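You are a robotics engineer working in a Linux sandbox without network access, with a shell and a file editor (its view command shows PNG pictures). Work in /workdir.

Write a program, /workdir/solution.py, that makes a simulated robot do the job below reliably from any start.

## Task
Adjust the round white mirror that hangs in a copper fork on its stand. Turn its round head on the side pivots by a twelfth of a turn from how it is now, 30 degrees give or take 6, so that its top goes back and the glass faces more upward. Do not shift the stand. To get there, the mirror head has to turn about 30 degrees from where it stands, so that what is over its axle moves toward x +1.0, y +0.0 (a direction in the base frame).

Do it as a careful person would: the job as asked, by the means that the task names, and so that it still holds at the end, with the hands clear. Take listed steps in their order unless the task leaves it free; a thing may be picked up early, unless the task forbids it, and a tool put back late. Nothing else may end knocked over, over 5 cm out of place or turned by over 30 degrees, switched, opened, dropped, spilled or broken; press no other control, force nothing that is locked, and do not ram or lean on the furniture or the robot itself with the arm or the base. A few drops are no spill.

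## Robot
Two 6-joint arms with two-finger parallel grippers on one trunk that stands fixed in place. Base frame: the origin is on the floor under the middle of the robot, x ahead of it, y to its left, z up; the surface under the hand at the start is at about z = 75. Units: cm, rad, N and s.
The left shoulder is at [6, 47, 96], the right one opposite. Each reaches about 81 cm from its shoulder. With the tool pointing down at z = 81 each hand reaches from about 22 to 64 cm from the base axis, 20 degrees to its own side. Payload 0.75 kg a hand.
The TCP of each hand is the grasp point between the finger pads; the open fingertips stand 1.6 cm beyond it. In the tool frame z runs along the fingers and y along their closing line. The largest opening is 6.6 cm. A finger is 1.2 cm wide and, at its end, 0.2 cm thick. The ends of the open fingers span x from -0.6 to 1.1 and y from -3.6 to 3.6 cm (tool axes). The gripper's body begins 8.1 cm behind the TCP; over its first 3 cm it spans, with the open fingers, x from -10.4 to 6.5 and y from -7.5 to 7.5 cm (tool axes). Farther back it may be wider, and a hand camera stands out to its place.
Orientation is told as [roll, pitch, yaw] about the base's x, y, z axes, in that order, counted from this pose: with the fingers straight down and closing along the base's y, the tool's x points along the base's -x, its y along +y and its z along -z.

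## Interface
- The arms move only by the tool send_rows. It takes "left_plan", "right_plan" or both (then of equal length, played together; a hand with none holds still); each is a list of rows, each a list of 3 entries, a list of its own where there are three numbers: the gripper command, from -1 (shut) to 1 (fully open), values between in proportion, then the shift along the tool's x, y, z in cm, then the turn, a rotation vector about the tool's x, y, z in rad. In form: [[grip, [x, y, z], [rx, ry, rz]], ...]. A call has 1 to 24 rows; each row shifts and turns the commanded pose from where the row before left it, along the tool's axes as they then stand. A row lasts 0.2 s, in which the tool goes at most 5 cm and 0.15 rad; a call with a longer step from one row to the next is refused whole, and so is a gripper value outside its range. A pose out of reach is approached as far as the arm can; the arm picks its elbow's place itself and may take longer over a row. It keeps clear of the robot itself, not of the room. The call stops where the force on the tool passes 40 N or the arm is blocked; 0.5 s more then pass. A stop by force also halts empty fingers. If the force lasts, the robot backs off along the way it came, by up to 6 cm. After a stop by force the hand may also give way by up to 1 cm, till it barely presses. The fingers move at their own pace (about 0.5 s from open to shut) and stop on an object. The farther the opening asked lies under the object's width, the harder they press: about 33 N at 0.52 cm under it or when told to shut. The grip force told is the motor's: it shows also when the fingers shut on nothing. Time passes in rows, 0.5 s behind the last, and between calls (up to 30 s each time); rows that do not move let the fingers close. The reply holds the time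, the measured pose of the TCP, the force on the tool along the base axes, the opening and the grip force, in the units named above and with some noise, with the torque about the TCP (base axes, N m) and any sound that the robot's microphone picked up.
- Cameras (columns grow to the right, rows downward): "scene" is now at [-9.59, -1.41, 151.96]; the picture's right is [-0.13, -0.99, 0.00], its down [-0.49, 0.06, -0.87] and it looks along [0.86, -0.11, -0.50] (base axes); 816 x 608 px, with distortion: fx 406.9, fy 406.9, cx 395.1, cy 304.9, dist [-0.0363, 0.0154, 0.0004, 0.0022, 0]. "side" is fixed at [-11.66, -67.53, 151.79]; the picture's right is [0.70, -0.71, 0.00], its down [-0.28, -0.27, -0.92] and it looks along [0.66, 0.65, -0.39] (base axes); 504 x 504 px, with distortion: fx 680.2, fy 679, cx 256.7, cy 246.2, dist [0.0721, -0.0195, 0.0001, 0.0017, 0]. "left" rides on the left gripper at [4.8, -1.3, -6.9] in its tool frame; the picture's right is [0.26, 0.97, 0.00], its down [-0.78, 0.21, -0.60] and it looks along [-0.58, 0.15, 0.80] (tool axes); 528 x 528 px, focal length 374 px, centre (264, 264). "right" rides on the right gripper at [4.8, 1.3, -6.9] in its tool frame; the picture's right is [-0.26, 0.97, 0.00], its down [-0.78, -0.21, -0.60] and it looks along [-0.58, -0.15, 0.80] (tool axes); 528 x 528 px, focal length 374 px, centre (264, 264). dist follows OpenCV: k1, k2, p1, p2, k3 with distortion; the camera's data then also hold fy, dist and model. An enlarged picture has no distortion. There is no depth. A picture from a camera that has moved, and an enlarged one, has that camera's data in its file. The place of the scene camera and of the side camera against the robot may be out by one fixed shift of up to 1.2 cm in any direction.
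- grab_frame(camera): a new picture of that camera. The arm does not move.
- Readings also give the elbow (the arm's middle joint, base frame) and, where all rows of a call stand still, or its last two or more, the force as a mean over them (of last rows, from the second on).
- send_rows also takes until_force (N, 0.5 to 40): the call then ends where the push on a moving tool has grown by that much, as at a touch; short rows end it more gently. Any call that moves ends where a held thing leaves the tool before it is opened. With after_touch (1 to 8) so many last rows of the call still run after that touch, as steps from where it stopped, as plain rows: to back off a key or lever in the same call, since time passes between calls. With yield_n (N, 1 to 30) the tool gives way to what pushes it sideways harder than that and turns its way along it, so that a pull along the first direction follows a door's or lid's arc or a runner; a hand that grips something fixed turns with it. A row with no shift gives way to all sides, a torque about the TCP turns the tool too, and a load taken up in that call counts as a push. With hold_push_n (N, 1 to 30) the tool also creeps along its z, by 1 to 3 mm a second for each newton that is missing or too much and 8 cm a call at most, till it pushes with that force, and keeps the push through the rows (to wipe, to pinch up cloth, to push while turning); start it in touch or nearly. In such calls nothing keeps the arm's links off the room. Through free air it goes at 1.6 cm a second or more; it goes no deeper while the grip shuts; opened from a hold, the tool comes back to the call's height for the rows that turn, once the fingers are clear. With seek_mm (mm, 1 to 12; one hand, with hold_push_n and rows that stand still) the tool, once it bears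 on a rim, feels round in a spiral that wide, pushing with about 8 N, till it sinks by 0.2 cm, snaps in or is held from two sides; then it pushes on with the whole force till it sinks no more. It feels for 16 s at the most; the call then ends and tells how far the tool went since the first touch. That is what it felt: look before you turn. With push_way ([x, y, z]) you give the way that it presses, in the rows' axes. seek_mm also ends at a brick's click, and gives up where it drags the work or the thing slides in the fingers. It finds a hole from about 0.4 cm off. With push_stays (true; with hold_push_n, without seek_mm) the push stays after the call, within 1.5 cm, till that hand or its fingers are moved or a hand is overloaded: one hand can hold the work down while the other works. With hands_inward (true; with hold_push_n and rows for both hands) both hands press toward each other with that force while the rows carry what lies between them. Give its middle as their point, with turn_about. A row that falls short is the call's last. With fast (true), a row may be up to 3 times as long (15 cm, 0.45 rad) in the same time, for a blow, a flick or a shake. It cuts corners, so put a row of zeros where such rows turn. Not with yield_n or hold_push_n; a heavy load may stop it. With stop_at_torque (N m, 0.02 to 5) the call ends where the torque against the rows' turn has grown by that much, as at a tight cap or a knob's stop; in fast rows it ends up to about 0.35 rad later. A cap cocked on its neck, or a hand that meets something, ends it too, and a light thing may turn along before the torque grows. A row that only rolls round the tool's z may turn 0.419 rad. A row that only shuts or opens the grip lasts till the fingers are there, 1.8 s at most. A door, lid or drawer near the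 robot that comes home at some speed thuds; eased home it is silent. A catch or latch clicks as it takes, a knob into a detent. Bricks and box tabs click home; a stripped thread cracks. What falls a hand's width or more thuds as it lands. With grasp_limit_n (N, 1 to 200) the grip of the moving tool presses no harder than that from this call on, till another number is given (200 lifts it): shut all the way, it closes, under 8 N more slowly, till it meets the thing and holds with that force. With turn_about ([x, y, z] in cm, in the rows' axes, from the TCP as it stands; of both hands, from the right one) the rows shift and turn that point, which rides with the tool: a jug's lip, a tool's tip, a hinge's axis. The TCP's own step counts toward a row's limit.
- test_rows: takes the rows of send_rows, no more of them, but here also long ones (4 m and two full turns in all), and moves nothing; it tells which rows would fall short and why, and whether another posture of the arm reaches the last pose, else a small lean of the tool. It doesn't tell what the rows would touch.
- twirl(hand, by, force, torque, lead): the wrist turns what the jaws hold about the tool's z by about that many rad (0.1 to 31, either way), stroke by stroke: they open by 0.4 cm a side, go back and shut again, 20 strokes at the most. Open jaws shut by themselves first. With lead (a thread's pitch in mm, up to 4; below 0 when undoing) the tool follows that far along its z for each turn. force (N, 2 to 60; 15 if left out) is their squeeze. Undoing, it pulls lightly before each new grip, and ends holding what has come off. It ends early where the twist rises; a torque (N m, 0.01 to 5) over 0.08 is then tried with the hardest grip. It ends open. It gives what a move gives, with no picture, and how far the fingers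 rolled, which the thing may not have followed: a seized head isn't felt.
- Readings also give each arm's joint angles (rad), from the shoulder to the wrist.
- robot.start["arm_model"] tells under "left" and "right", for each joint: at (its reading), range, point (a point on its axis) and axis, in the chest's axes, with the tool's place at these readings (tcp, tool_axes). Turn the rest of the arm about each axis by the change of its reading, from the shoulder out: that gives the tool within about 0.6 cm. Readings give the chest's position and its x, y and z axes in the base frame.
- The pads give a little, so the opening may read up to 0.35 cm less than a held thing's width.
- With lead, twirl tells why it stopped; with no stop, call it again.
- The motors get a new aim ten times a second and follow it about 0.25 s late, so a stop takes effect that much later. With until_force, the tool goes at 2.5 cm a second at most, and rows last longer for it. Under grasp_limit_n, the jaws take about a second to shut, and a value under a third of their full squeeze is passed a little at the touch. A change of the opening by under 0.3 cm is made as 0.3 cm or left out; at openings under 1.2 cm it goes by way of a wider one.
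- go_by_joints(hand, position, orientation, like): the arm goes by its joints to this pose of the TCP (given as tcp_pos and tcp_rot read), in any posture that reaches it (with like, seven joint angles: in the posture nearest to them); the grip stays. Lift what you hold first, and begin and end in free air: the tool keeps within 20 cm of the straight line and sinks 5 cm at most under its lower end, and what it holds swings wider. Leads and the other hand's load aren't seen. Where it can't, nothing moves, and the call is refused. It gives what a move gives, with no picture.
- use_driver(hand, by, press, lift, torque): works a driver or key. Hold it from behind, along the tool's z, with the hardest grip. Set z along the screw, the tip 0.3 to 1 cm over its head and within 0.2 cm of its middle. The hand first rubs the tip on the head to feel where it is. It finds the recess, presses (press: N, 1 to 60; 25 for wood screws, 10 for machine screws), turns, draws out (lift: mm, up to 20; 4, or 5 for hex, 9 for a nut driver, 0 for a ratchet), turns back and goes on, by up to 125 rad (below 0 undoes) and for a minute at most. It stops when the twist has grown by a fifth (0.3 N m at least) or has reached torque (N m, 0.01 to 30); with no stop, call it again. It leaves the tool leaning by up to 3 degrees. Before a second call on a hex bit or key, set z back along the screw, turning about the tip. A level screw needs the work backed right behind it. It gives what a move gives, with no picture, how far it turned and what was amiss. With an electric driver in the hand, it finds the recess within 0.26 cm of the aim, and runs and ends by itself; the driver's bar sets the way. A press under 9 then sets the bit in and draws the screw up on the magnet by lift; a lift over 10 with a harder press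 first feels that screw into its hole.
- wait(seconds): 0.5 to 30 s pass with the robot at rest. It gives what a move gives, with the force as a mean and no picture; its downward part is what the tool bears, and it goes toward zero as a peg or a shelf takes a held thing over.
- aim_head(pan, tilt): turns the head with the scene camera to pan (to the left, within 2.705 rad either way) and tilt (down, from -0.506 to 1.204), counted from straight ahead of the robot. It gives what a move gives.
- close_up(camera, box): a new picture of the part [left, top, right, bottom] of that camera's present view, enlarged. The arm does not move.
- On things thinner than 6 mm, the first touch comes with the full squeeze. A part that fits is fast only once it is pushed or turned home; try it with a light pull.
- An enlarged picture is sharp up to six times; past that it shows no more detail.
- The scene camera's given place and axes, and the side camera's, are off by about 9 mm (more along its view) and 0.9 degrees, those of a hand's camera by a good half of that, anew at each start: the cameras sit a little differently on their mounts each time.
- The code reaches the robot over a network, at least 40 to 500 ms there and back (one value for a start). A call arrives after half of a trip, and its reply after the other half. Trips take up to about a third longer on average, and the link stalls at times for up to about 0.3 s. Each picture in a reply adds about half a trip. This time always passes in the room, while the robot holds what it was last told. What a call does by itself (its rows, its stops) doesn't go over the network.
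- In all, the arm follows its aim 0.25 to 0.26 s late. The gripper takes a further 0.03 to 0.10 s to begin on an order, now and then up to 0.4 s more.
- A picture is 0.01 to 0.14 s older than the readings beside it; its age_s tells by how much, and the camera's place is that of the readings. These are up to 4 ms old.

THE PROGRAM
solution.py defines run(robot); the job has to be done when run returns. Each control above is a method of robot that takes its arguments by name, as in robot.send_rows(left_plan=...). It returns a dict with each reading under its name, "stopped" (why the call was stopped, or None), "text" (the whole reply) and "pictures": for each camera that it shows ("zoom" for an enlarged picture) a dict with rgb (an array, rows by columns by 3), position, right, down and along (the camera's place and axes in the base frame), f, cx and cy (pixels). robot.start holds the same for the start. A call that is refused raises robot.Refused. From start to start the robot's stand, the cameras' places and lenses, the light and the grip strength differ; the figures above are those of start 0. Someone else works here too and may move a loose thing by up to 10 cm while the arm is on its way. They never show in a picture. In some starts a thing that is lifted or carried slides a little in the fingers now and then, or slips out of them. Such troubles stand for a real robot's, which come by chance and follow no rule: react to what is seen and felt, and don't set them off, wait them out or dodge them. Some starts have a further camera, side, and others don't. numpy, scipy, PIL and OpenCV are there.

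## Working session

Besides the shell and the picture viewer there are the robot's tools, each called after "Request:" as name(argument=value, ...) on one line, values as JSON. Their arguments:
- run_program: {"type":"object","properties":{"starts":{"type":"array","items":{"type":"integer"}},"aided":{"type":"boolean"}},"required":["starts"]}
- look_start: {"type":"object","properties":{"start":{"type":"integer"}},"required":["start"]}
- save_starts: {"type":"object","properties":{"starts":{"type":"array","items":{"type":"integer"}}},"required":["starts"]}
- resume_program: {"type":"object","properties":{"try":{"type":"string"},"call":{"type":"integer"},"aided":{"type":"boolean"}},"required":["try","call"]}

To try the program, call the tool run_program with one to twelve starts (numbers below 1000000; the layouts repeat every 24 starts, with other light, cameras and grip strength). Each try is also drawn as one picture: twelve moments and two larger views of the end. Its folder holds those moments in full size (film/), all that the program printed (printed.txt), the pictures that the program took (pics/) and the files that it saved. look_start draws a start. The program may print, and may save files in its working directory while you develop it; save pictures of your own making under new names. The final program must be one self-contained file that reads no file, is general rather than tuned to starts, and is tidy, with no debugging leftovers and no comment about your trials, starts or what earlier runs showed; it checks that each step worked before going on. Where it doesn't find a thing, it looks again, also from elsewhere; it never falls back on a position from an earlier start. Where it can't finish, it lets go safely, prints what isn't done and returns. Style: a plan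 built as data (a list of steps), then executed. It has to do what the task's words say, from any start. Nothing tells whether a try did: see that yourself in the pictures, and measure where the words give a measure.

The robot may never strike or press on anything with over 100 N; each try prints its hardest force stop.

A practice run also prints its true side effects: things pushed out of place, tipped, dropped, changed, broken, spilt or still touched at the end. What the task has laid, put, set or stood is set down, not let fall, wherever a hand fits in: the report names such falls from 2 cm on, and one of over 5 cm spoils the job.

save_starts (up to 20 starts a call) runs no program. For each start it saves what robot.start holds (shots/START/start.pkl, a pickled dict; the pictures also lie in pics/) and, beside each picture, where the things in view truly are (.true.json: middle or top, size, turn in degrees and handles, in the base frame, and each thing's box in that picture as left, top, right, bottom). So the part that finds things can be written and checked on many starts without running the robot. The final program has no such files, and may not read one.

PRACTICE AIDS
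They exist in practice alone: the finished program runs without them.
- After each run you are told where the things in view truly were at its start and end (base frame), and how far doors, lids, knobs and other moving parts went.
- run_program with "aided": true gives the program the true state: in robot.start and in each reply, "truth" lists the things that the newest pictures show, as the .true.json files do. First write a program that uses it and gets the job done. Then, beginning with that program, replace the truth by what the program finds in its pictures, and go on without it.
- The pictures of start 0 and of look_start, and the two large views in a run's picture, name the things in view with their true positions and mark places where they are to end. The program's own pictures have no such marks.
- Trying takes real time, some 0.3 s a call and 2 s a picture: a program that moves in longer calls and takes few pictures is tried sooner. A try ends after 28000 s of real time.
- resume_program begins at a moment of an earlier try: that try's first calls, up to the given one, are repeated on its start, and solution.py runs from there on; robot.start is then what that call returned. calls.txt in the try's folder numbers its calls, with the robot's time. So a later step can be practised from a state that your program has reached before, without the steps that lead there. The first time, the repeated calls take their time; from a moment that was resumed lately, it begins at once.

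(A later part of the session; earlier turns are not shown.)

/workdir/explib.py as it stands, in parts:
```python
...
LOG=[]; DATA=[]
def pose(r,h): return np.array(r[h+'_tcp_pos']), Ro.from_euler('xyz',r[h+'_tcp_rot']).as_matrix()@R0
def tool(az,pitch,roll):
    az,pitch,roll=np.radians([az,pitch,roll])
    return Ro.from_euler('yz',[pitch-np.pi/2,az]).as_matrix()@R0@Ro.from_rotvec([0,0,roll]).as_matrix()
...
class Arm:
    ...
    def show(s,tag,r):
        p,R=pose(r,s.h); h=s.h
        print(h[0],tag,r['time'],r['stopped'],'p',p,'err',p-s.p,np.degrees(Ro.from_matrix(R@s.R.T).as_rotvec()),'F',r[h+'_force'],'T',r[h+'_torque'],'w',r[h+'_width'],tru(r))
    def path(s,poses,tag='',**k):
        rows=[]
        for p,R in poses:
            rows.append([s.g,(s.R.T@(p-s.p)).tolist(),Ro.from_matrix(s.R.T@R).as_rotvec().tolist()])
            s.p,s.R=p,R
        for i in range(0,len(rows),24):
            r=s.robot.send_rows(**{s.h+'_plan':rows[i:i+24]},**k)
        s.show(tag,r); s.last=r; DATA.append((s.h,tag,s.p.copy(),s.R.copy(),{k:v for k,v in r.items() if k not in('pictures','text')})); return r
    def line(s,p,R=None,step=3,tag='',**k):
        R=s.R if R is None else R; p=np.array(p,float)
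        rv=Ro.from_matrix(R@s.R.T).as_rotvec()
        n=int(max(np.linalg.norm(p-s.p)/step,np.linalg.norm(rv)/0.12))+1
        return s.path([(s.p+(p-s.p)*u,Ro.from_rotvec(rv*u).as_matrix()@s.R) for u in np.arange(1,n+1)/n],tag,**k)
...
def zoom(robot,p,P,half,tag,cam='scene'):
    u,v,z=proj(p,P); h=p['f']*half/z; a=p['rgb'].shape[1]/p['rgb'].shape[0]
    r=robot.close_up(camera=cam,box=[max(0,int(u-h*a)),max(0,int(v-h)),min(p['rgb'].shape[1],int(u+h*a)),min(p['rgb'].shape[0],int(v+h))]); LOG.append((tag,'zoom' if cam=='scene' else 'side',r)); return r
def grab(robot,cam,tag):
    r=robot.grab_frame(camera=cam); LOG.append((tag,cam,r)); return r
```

```bash
cd /workdir; cat > stiff.py <<'E'
import pickle,glob,sys,numpy as np,kin
from scipy.spatial.transform import Rotation as Ro
np.set_printoptions(precision=3,suppress=True,linewidth=170)
def jac(q,h):
    P,T=kin.fk(q,h); J=[]
    for i in range(7):
        d=np.array(q,float); d[i]+=1e-5; p,t=kin.fk(d,h)
        J.append(np.r_[(p-P)/100,Ro.from_matrix(t@T.T).as_rotvec()]/1e-5)
    return np.array(J).T
if __name__=='__main__':
  X={i:[] for i in range(7)}
  for f in sys.argv[1:]:
    m,D=pickle.load(open(f,'rb')); kin.s['arm_model']=m
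    for h,tag,p,R,r in D:
        if r['stopped']: break
        q=np.array(r[h+'_joint angles']); pm=np.array(r[h+'_tcp_pos']); Rm=Ro.from_euler('xyz',r[h+'_tcp_rot']).as_matrix()@np.diag([-1.,1,-1])
        J=jac(q,h)
        dq=np.linalg.pinv(J)@np.r_[(p-pm)/100,Ro.from_matrix(R@Rm.T).as_rotvec()]
        tau=-J.T@np.r_[r[h+'_force'],r[h+'_torque']]
        print(h[0],f'{tag:8s}',dq[[0,1,3,4,5,6]],tau[[0,1,3,4,5,6]].round(2))
        for i in X: X[i].append((dq[i],tau[i]))
  for i in (0,1,3,4,5,6):
    a=np.array(X[i]); print(i,np.polyfit(a[:,0],a[:,1],1),np.corrcoef(a.T)[0,1])
E
python3 stiff.py runs/007_start*/data.pkl
```

```text
l far      [-0.002  0.005 -0.015  0.019 -0.011 -0.02 ] [ 0.83  0.76 -2.97 -0.51 -1.86 -0.12]
l over     [-0.001 -0.    -0.014  0.017 -0.005 -0.013] [ 0.57  0.89 -3.08 -0.31 -1.9   0.01]
l touch    [-0.001  0.001 -0.014  0.02  -0.006 -0.014] [ 0.76  2.32 -1.53 -0.21 -1.55 -0.07]
l far      [ 0.002  0.011 -0.019  0.004 -0.009  0.002] [ 0.83  0.54 -3.55 -0.57 -2.26 -0.01]
l over     [-0.003 -0.002 -0.01   0.01  -0.012 -0.005] [ 0.87  0.71 -3.25 -0.38 -2.3   0.02]
l touch    [-0.001 -0.007 -0.003  0.001 -0.01   0.007] [ 1.45  1.14 -2.85 -0.36 -2.3  -0.03]
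r far      [ 0.007  0.008  0.011  0.087 -0.011 -0.066] [ 0.7   1.57  2.33 -0.02  0.37  0.12]
l far      [-0.     0.007 -0.02   0.011 -0.014 -0.015] [ 1.11  0.45 -3.3  -0.71 -1.89 -0.18]
l over     [ 0.002  0.001 -0.018  0.017 -0.003 -0.016] [ 1.3   1.33 -3.05 -0.53 -1.93 -0.15]
l touch    [ 0.001  0.003 -0.016  0.018 -0.006 -0.009] [ 1.04  1.95 -2.75 -0.48 -1.84 -0.1 ]
r far      [ 0.003  0.012 -0.001  0.14  -0.003 -0.133] [0.97 1.09 0.55 0.03 0.3  0.04]
r near     [-0.003  0.004 -0.014 -0.046  0.007  0.052] [ 1.49  1.11 -2.96  0.06  1.3   0.07]
r near     [-0.005  0.004 -0.014 -0.041  0.009  0.047] [ 0.32  1.43 -2.73  0.04  0.94 -0.04]
r push0    [-0.008  0.004 -0.01   0.012  0.008 -0.007] [-0.52  1.49 -3.17  0.12  0.6  -0.02]
r push1    [-0.011  0.004 -0.009 -0.008  0.013  0.012] [-1.01  1.55 -3.06  0.14  0.48 -0.03]
0 [107.371   0.855] 0.6916075215441071
1 [-19.701   1.295] -0.1809946288231115
3 [166.95   -0.529] 0.8321600374379747
4 [ 0.407 -0.253] 0.06422820951874605
5 [123.874  -0.474] 0.7748175784493403
6 [-0.326 -0.038] -0.17101585322853605
```

```bash
cd /workdir; python3 - <<'E'
s=open('explib.py').read()
s=s.replace("s.show(tag,r); s.last=r;","s.show(tag,r); s.last=r\n        if r['stopped']: s.p,s.R=pose(r,s.h)\n       ")
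open('explib.py','w').write(s)
E
cat > body.py <<'E'
def head(r): return [t for t in r['truth'] if t['name']=='mirror head'][0]
def run(robot):
    s=robot.start
    C=np.array(head(s)['centre'])
    L,A=Arm(robot,'left'),Arm(robot,'right')
    robot.aim_head(pan=-0.08,tilt=0.8)
    p=robot.grab_frame(camera='scene')['pictures']['scene']
    T=tool(-30,45,135); tip=C+[-4.6,3.4,-19.2]; z=T[:,2]
    L.line(tip-14.6*z+[0,0,3],T,tag='far'); grab(robot,'left','far')
    L.g=-1
    L.line(tip-1.6*z+[0,-.4,2.0],T,step=1,tag='over')
    h=tip-[6,47,0]; h[2]=0; h/=np.linalg.norm(h)
    r=L.line(L.p+[0,0,-1.5],step=.4,tag='touch')
    p0,Ra=pose(r,'left')
    ax=np.cross([0,0,1],h)
    for i in range(20):
        r=L.line(L.p+0.5*(np.array([0,0,-1])-0.55*h),Ro.from_rotvec(ax*np.radians(1.2)).as_matrix()@L.R,step=.3,tag='press')
        if r['left_force'][2]>28 or r['stopped']: break
    grab(robot,'left','press')
    C=np.array(head(r)['centre'])
    T=tool(50,20,180); z=T[:,2]; tip=C+[-1,0,7.4]
    A.line(tip-11.6*z+[-3,0,2],T,tag='far'); grab(robot,'right','far')
    A.g=-1
    A.line(tip-1.6*z+[-2,0,0.5],T,step=1,tag='near')
    r=A.line(tip-1.6*z+[0,0,0.5],T,step=.3,tag='near')
    for i in range(16):
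        dy=(tip-1.6*z)[1]-pose(r,'right')[0][1]
        r=A.line(A.p+[0.6,np.clip(dy-0.2,-.6,.3),0],step=0.2,tag=f'push{i}')
        t={t['name']:t for t in r['truth']}
        if head(r)['now']>28 or t['lighted mirror']['tilt']>=2 or r['stopped']: break
    L.show('   ',r)
    zoom(robot,p,C-[0,0,7],17,'done'); grab(robot,'left','done'); grab(robot,'right','done')
    pickle.dump(LOG,open('log.pkl','wb')); pickle.dump((s['arm_model'],DATA),open('data.pkl','wb'))
E
cat explib.py body.py > solution.py; python3 -c "import solution"
```

```text
(no output)
```

Request:
run_program(starts=[0,1,2], aided=true)

```text
start 0: the program ran to its end; ended at 55 s after 37 calls; force stops 0; side effects: mirror is still touched; mirror head is still touched; picture: runs/008_start0/film.png
truly, at the start (base frame, cm): mirror head middle [51.2, -5.0, 96.0], turned to 0.0 degrees (shut 0.0, open 50.0); lid middle [55.0, 68.5, 87.7], turned -78.0 degrees
truly, at the end (base frame, cm): mirror head middle [51.0, -4.8, 96.0], turned to 28.6 degrees (shut 0.0, open 50.0); mirror light button middle [45.8, -4.7, 76.8], slid to -0.0 (shut 0.0, open 0.2); lighted mirror middle [49.8, -4.8, 85.8], turned -91.0 degrees; lighted mirror cord middle [55.9, 5.6, 76.2]; lighted mirror plug middle [65.0, 10.0, 77.1], turned -90.0 degrees; powder compact middle [55.0, 22.0, 75.6], turned -98.0 degrees; powder compact lid middle [60.6, 21.2, 79.9], turned to 110.0 degrees (shut 0.0, open 125.0); swatch tile middle [52.0, 36.0, 75.3], turned -86.0 degrees; oval makeup sponge middle [85.4, -23.6, 85.5]; tub lid middle [87.8, -26.8, 90.4], turned -90.0 degrees; teardrop makeup sponge middle [85.4, -27.9, 85.4]; oval makeup sponge middle [90.2, -22.2, 86.2]; lipstick middle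 [65.0, 36.0, 78.3], turned -89.0 degrees; lipstick cap middle [65.0, 36.0, 80.1], turned -89.0 degrees; clip-lid sponge tub middle [87.6, -26.8, 86.5], turned -90.0 degrees; teardrop makeup sponge middle [85.7, -20.8, 77.6]
truly, parts that move: mirror head turns from 0 (shut) to 50 (open) degrees: 0 at the start, 0 to 28.6 on the way, 28.6 at the end; mirror light button slides from 0 (shut) to 2 (open) mm: -0 at the start, -0 to -0 on the way, -0 at the end; powder compact lid turns from 0 (shut) to 125 (open) degrees: 110 at the start, 110 to 110 on the way, 110 at the end; locking flap turns from 0 (shut) to 100 (open) degrees: -0 at the start, -0 to -0 on the way, -0 at the end
8] yaw -91.0 tilt 0
r near 38.6 None p [ 48.93  -6.03 103.9 ] err [-0.1  -0.08 -0.55] [-1.14  0.21  0.1 ] F [-11.5, -8.7, 1.9] T [-0.12, 0.09, -0.29] w 0.0 head 0.0 [51.0, -4.8, 96.0] stand [49.8, -4.8, 85.8] yaw -91.0 tilt 0
r push0 40.1 None p [ 49.28  -5.98 103.95] err [-0.35  0.09 -0.5 ] [-1.08  0.1   0.39] F [-12.8, -8.8, 1.8] T [-0.11, 0.1, -0.28] w 0.0 head 0.0 [51.0, -4.8, 96.0] stand [49.8, -4.8, 85.8] yaw -91.0 tilt 0
r push1 41.7 None p [ 49.36  -5.61 104.03] err [-0.87  0.64 -0.42] [-0.97 -0.04  1.2 ] F [-15.2, -8.5, 3.4] T [-0.09, -0.01, -0.21] w 0.0 head 0.0 [51.0, -4.8, 96.0] stand [49.8, -4.8, 85.8] yaw -91.0 tilt 0
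r push2 43.4 None p [ 49.44  -5.62 104.16] err [-1.39  1.17 -0.29] [-0.8  -0.03  2.15] F [-19.3, -8.5, 2.9] T [-0.06, 0.02, -0.17] w 0.0 head 0.1 [51.0, -4.8, 96.0] stand [49.8, -4.8, 85.8] yaw -91.0 tilt 0
r push3 45.1 None p [ 49.82  -6.08 104.23] err [-1.61  1.24 -0.22] [-0.83 -0.06  2.39] F [-22.2, -7.5, 1.3] T [-0.1, 0.02, -0.15] w 0.0 head 3.0 [51.0, -4.8, 96.0] stand [49.8, -4.8, 85.8] yaw -91.0 tilt 0
r push4 46.7 None p [ 50.44  -6.15 104.17] err [-1.59  1.24 -0.28] [-0.87 -0.02  2.33] F [-21.3, -7.5, 2.9] T [-0.07, 0.03, -0.15] w 0.0 head 7.5 [51.0, -4.8, 96.0] stand [49.8, -4.8, 85.8] yaw -91.0 tilt 0
r push5 48.2 None p [ 51.09  -6.11 104.17] err [-1.54  1.28 -0.28] [-0.69  0.12  2.41] F [-22.8, -7.2, 3.2] T [-0.03, 0.09, -0.18] w 0.0 head 12.1 [51.0, -4.8, 96.0] stand [49.8, -4.8, 85.8] yaw -91.0 tilt 0
r push6 49.8 None p [ 51.67  -6.11 104.15] err [-1.56  1.32 -0.3 ] [-0.68  0.13  2.46] F [-22.7, -7.5, 2.7] T [-0.02, 0.03, -0.17] w 0.0 head 16.5 [51.0, -4.8, 96.0] stand [49.8, -4.8, 85.8] yaw -91.0 tilt 0
r push7 51.3 None p [ 52.26  -6.1  104.05] err [-1.57  1.38 -0.4 ] [-0.77  0.3   2.45] F [-24.0, -7.8, 1.9] T [-0.04, 0.05, -0.23] w 0.0 head 21.0 [51.0, -4.8, 96.0] stand [49.8, -4.8, 85.8] yaw -91.0 tilt 0
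r push8 52.8 None p [ 52.86  -6.12 104.14] err [-1.57  1.41 -0.31] [-0.67  0.23  2.33] F [-21.3, -5.9, 3.4] T [0.02, 0.02, -0.19] w 0.0 head 25.3 [51.0, -4.8, 96.0] stand [49.8, -4.8, 85.8] yaw -91.0 tilt 0
r push9 54.3 None p [ 54.14  -6.84 104.49] err [-0.89  0.72  0.04] [-0.41 -0.08  1.31] F [-13.2, -7.0, 3.3] T [0.11, 0.06, 0.13] w 0.0 head 28.6 [51.0, -4.8, 96.0] stand [49.8, -4.8, 85.8] yaw -91.0 tilt 0
l     54.3 None p [45.19 -1.04 78.04] err [ 1.69 -2.14  5.61] [-4.7  -4.43 -1.49] F [-0.3, 0.9, 28.9] T [-0.23, -0.34, -0.15] w 0.0 head 28.6 [51.0, -4.8, 96.0] stand [49.8, -4.8, 85.8] yaw -91.0 tilt 0

start 1: the program ran to its end; ended at 64 s after 44 calls; force stops 0; side effects: mirror is still touched; picture: runs/008_start1/film.png
truly, at the start (base frame, cm): mirror head middle [46.2, -10.0, 96.0], turned to 0.0 degrees (shut 0.0, open 50.0); lid middle [50.0, 63.5, 87.7], turned -78.0 degrees; rinsing dish middle [47.5, 53.0, 77.3], turned -90.0 degrees; micellar water bottle middle [50.0, 63.5, 81.6], turned -78.0 degrees; lid middle [55.5, 41.5, 79.8], turned -70.0 degrees
truly, at the end (base frame, cm): mirror head middle [46.0, -9.8, 96.0], turned to 0.6 degrees (shut 0.0, open 50.0); mirror light button middle [40.8, -9.7, 76.8], slid to -0.0 (shut 0.0, open 0.2); lighted mirror middle [44.8, -9.8, 85.8], turned -92.0 degrees; lighted mirror cord middle [50.9, 0.6, 76.2]; lighted mirror plug middle [60.0, 5.0, 77.1], turned -90.0 degrees; powder compact middle [50.0, 17.0, 75.6], turned -98.0 degrees; powder compact lid middle [55.6, 16.2, 79.9], turned to 110.0 degrees (shut 0.0, open 125.0); locking flap middle [76.3, -31.8, 89.3], turned to -0.0 degrees (shut 0.0, open 100.0); tub lid middle [82.8, -31.8, 90.4], turned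 -90.0 degrees; swatch tile middle [47.0, 31.0, 75.3], turned -86.0 degrees; teardrop makeup sponge middle [80.4, -32.9, 85.4]; oval makeup sponge middle [85.2, -27.2, 86.2]; clip-lid sponge tub middle [82.6, -31.8, 86.5], turned -90.0 degrees; teardrop makeup sponge middle [80.7, -25.8, 77.6]; slim makeup sponge middle [84.4, -31.6, 86.2]; tub lid middle [82.9, -31.4, 82.5], turned -90.0 degrees
truly, parts that move: mirror head turns from 0 (shut) to 50 (open) degrees: 0 at the start, 0 to 0.6 on the way, 0.6 at the end; mirror light button slides from 0 (shut) to 2 (open) mm: -0 at the start, -0 to -0 on the way, -0 at the end; powder compact lid turns from 0 (shut) to 125 (open) degrees: 110 at the start, 110 to 110 on the way, 110 at the end; locking flap turns from 0 (shut) to 100 (open) degrees: -0 at the start, -0 to -0 on the way, -0 at the end
aw -92.0 tilt 0
r push5 47.8 None p [ 47.06 -11.34 104.75] err [-0.57  0.38  0.3 ] [-0.18 -0.43  0.53] F [-16.5, -8.5, 3.6] T [-0.1, 0.12, -0.33] w 0.0 head 0.5 [46.0, -9.8, 96.0] stand [44.8, -9.8, 85.8] yaw -92.0 tilt 0
r push6 49.3 None p [ 47.53 -11.24 104.81] err [-0.7   0.29  0.36] [-0.13 -0.37  0.46] F [-16.5, -7.9, 2.9] T [-0.17, 0.16, -0.35] w 0.0 head 0.5 [46.0, -9.8, 96.0] stand [44.8, -9.8, 85.8] yaw -92.0 tilt 0
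r push7 50.8 None p [ 48.35 -11.28 104.8 ] err [-0.48  0.17  0.35] [-0.17 -0.32  0.06] F [-14.5, -7.7, 3.2] T [-0.11, 0.19, -0.29] w 0.0 head 0.5 [46.0, -9.8, 96.0] stand [44.8, -9.8, 85.8] yaw -92.0 tilt 0
r push8 52.3 None p [ 48.92 -11.21 104.82] err [-0.51  0.11  0.37] [-0.14 -0.29 -0.06] F [-14.2, -8.3, 4.4] T [-0.21, 0.13, -0.19] w 0.0 head 0.5 [46.0, -9.8, 96.0] stand [44.8, -9.8, 85.8] yaw -92.0 tilt 0
r push9 53.8 None p [ 49.64 -11.12 104.81] err [-0.39  0.14  0.36] [-0.09 -0.23 -0.08] F [-15.3, -7.4, 4.0] T [-0.16, 0.23, -0.41] w 0.0 head 0.6 [46.0, -9.8, 96.0] stand [44.8, -9.8, 85.8] yaw -92.0 tilt 0
r push10 55.3 None p [ 50.12 -11.19 104.78] err [-0.51  0.1   0.33] [-0.01 -0.22  0.03] F [-15.8, -8.0, 3.9] T [-0.18, 0.23, -0.41] w 0.0 head 0.6 [46.0, -9.8, 96.0] stand [44.8, -9.8, 85.8] yaw -92.0 tilt 0
r push11 56.8 None p [ 50.74 -11.2  104.76] err [-0.49  0.05  0.31] [-0.06 -0.18 -0.2 ] F [-14.5, -6.4, 2.9] T [-0.22, 0.3, -0.42] w 0.0 head 0.6 [46.0, -9.8, 96.0] stand [44.8, -9.8, 85.8] yaw -92.0 tilt 0
r push12 58.3 None p [ 51.51 -11.2  104.65] err [-0.32  0.    0.2 ] [-0.2  -0.09 -0.26] F [-13.4, -6.5, 2.8] T [-0.19, 0.24, -0.47] w 0.0 head 0.6 [46.0, -9.8, 96.0] stand [44.8, -9.8, 85.8] yaw -92.0 tilt 0
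r push13 59.8 None p [ 52.13 -11.22 104.49] err [-0.3  -0.06  0.04] [-0.43 -0.   -0.24] F [-14.9, -8.1, 2.0] T [-0.14, 0.19, -0.47] w 0.0 head 0.6 [46.0, -9.8, 96.0] stand [44.8, -9.8, 85.8] yaw -92.0 tilt 0
r push14 61.3 None p [ 52.88 -11.12 104.03] err [-0.15 -0.03 -0.42] [-0.9   0.15 -0.21] F [-15.0, -7.5, 1.2] T [-0.12, -0.01, -0.43] w 0.0 head 0.6 [46.0, -9.8, 96.0] stand [44.8, -9.8, 85.8] yaw -92.0 tilt 0
r push15 62.8 None p [ 53.35 -11.2  104.19] err [-0.28 -0.08 -0.26] [-0.85  0.11 -0.21] F [-14.6, -7.3, 0.5] T [-0.12, -0.01, -0.45] w 0.0 head 0.6 [46.0, -9.8, 96.0] stand [44.8, -9.8, 85.8] yaw -92.0 tilt 0
l     62.8 None p [39.94 -5.78 77.37] err [ 1.3  -2.32  5.44] [-4.52 -3.92 -1.48] F [-2.9, 2.4, 32.6] T [0.03, -0.29, -0.01] w 0.0 head 0.6 [46.0, -9.8, 96.0] stand [44.8, -9.8, 85.8] yaw -92.0 tilt 0

start 2: the program ran to its end; ended at 49 s after 31 calls; force stops 0; side effects: mirror head is still touched; picture: runs/008_start2/film.png
truly, at the start (base frame, cm): mirror head middle [46.2, -5.0, 96.0], turned to 0.0 degrees (shut 0.0, open 50.0); lid middle [50.0, 68.5, 87.7], turned -78.0 degrees; lid middle [55.5, 46.5, 79.8], turned -70.0 degrees; rinsing dish middle [47.5, 58.0, 77.3], turned -90.0 degrees
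truly, at the end (base frame, cm): mirror head middle [46.9, -5.1, 96.2], turned to 0.0 degrees (shut 0.0, open 50.0); mirror light button middle [41.1, -5.0, 77.1], slid to -0.0 (shut 0.0, open 0.2); lighted mirror middle [45.4, -5.1, 86.0], turned -90.0 degrees; lighted mirror cord middle [51.0, 5.5, 76.2]; lighted mirror plug middle [60.0, 10.0, 77.1], turned -90.0 degrees; powder compact middle [50.0, 22.0, 75.6], turned -98.0 degrees; powder compact lid middle [55.6, 21.2, 79.9], turned to 110.0 degrees (shut 0.0, open 125.0); swatch tile middle [47.0, 36.0, 75.3], turned -86.0 degrees; lipstick middle [60.0, 36.0, 78.3], turned -89.0 degrees; lipstick cap middle [60.0, 36.0, 80.1], turned -89.0 degrees; locking flap middle [76.3, -26.8, 89.3], turned to -0.0 degrees (shut 0.0, open 100.0); oval makeup sponge middle [80.4, -23.6, 85.5]; mini makeup sponge middle [81.5, -20.5, 84.9]; teardrop makeup sponge middle [80.7, -20.8, 77.6]; tub lid middle [82.8, -26.8, 90.4], turned -90.0 degrees
truly, parts that move: mirror head turns from 0 (shut) to 50 (open) degrees: 0 at the start, 0 to 0 on the way, 0 at the end; mirror light button slides from 0 (shut) to 2 (open) mm: -0 at the start, -0 to -0 on the way, -0 at the end; powder compact lid turns from 0 (shut) to 125 (open) degrees: 110 at the start, 110 to 110 on the way, 110 at the end; locking flap turns from 0 (shut) to 100 (open) degrees: -0 at the start, -0 to -0 on the way, -0 at the end
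5.0, 96.0] stand [45.0, -5.1, 85.8] yaw -90.0 tilt 0
l press 25.8 None p [40.51 -0.41 76.79] err [ 1.35 -0.97  2.86] [-2.51 -2.55 -0.69] F [5.1, 0.1, 15.3] T [-0.52, -0.11, -0.38] w 0.0 head 0.0 [46.2, -5.0, 96.0] stand [45.0, -5.1, 85.8] yaw -90.0 tilt 0
l press 27.4 None p [40.55 -0.41 76.81] err [ 1.55 -1.19  3.38] [-3.02 -2.77 -0.99] F [2.9, 5.8, 18.3] T [-0.71, -0.17, -0.53] w 0.0 head 0.0 [46.2, -5.0, 96.0] stand [45.0, -5.1, 85.8] yaw -90.0 tilt 0
l press 28.6 None p [40.57 -0.39 76.83] err [ 1.74 -1.4   3.9 ] [-3.7  -3.24 -0.92] F [2.6, 5.7, 19.4] T [-0.8, -0.22, -0.56] w 0.0 head 0.0 [46.2, -5.0, 96.0] stand [45.0, -5.1, 85.8] yaw -90.0 tilt 0
l press 29.8 None p [40.61 -0.36 76.84] err [ 1.94 -1.59  4.41] [-4.13 -3.69 -1.01] F [2.0, 8.2, 24.0] T [-0.79, -0.2, -0.53] w 0.0 head 0.0 [46.2, -5.0, 96.0] stand [45.0, -5.1, 85.8] yaw -90.0 tilt 0
l press 31.0 None p [40.67 -0.36 76.85] err [ 2.16 -1.81  4.92] [-4.48 -4.04 -1.16] F [3.2, 6.0, 25.3] T [-0.55, -0.39, -0.32] w 0.0 head 0.0 [46.2, -5.0, 96.0] stand [45.0, -5.1, 85.8] yaw -90.0 tilt 0
l press 32.2 None p [40.7  -0.35 76.86] err [ 2.35 -2.02  5.43] [-5.11 -4.33 -1.09] F [3.7, 9.8, 28.3] T [-0.91, -0.39, -0.6] w 0.0 head 0.0 [46.2, -5.0, 96.0] stand [45.0, -5.1, 85.8] yaw -90.0 tilt 0
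r far 37.8 None p [ 35.11 -13.5  109.5 ] err [-0.08 -0.15  0.13] [-0.45 -0.39  0.21] F [-2.4, -5.8, 1.9] T [-0.02, 0.06, 0.28] w 6.6 head 0.0 [46.2, -5.0, 96.0] stand [45.0, -5.1, 85.8] yaw -90.0 tilt 0
r near 42.0 None p [ 42.07  -6.46 103.93] err [-0.16 -0.31 -0.52] [-0.91  0.31 -0.11] F [-8.0, -11.8, 0.1] T [-0.34, 0.14, -0.03] w 0.0 head 0.0 [46.2, -5.0, 96.0] stand [45.0, -5.1, 85.8] yaw -90.0 tilt 0
r near 44.3 None p [ 43.94  -6.22 104.06] err [-0.29 -0.07 -0.39] [-0.68 -0.04  0.08] F [-9.5, -11.3, -1.4] T [0.17, -0.03, 0.02] w 0.0 head 0.0 [46.2, -5.0, 96.0] stand [45.0, -5.1, 85.8] yaw -90.0 tilt 0
r push0 45.9 None p [ 44.4   -6.18 104.03] err [-0.43  0.1  -0.42] [-0.85  0.02  0.32] F [-11.4, -11.0, 0.2] T [-0.14, 0.11, -0.16] w 0.0 head 0.0 [46.3, -5.0, 96.0] stand [45.1, -5.0, 85.8] yaw -90.0 tilt 0
r push1 47.6 None p [ 45.1   -6.4  103.99] err [-0.33  0.06 -0.46] [-0.85  0.02  0.32] F [-11.3, -10.0, 1.9] T [-0.24, 0.15, -0.23] w 0.0 head 0.0 [46.9, -5.1, 96.1] stand [45.4, -5.1, 86.0] yaw -90.0 tilt 2
l     47.6 None p [40.74 -0.36 76.86] err [ 2.39 -2.03  5.43] [-4.94 -4.35 -0.78] F [5.3, 1.6, 30.0] T [-0.64, -0.25, -0.37] w 0.0 head 0.0 [46.9, -5.1, 96.1] stand [45.4, -5.1, 86.0] yaw -90.0 tilt 2
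```

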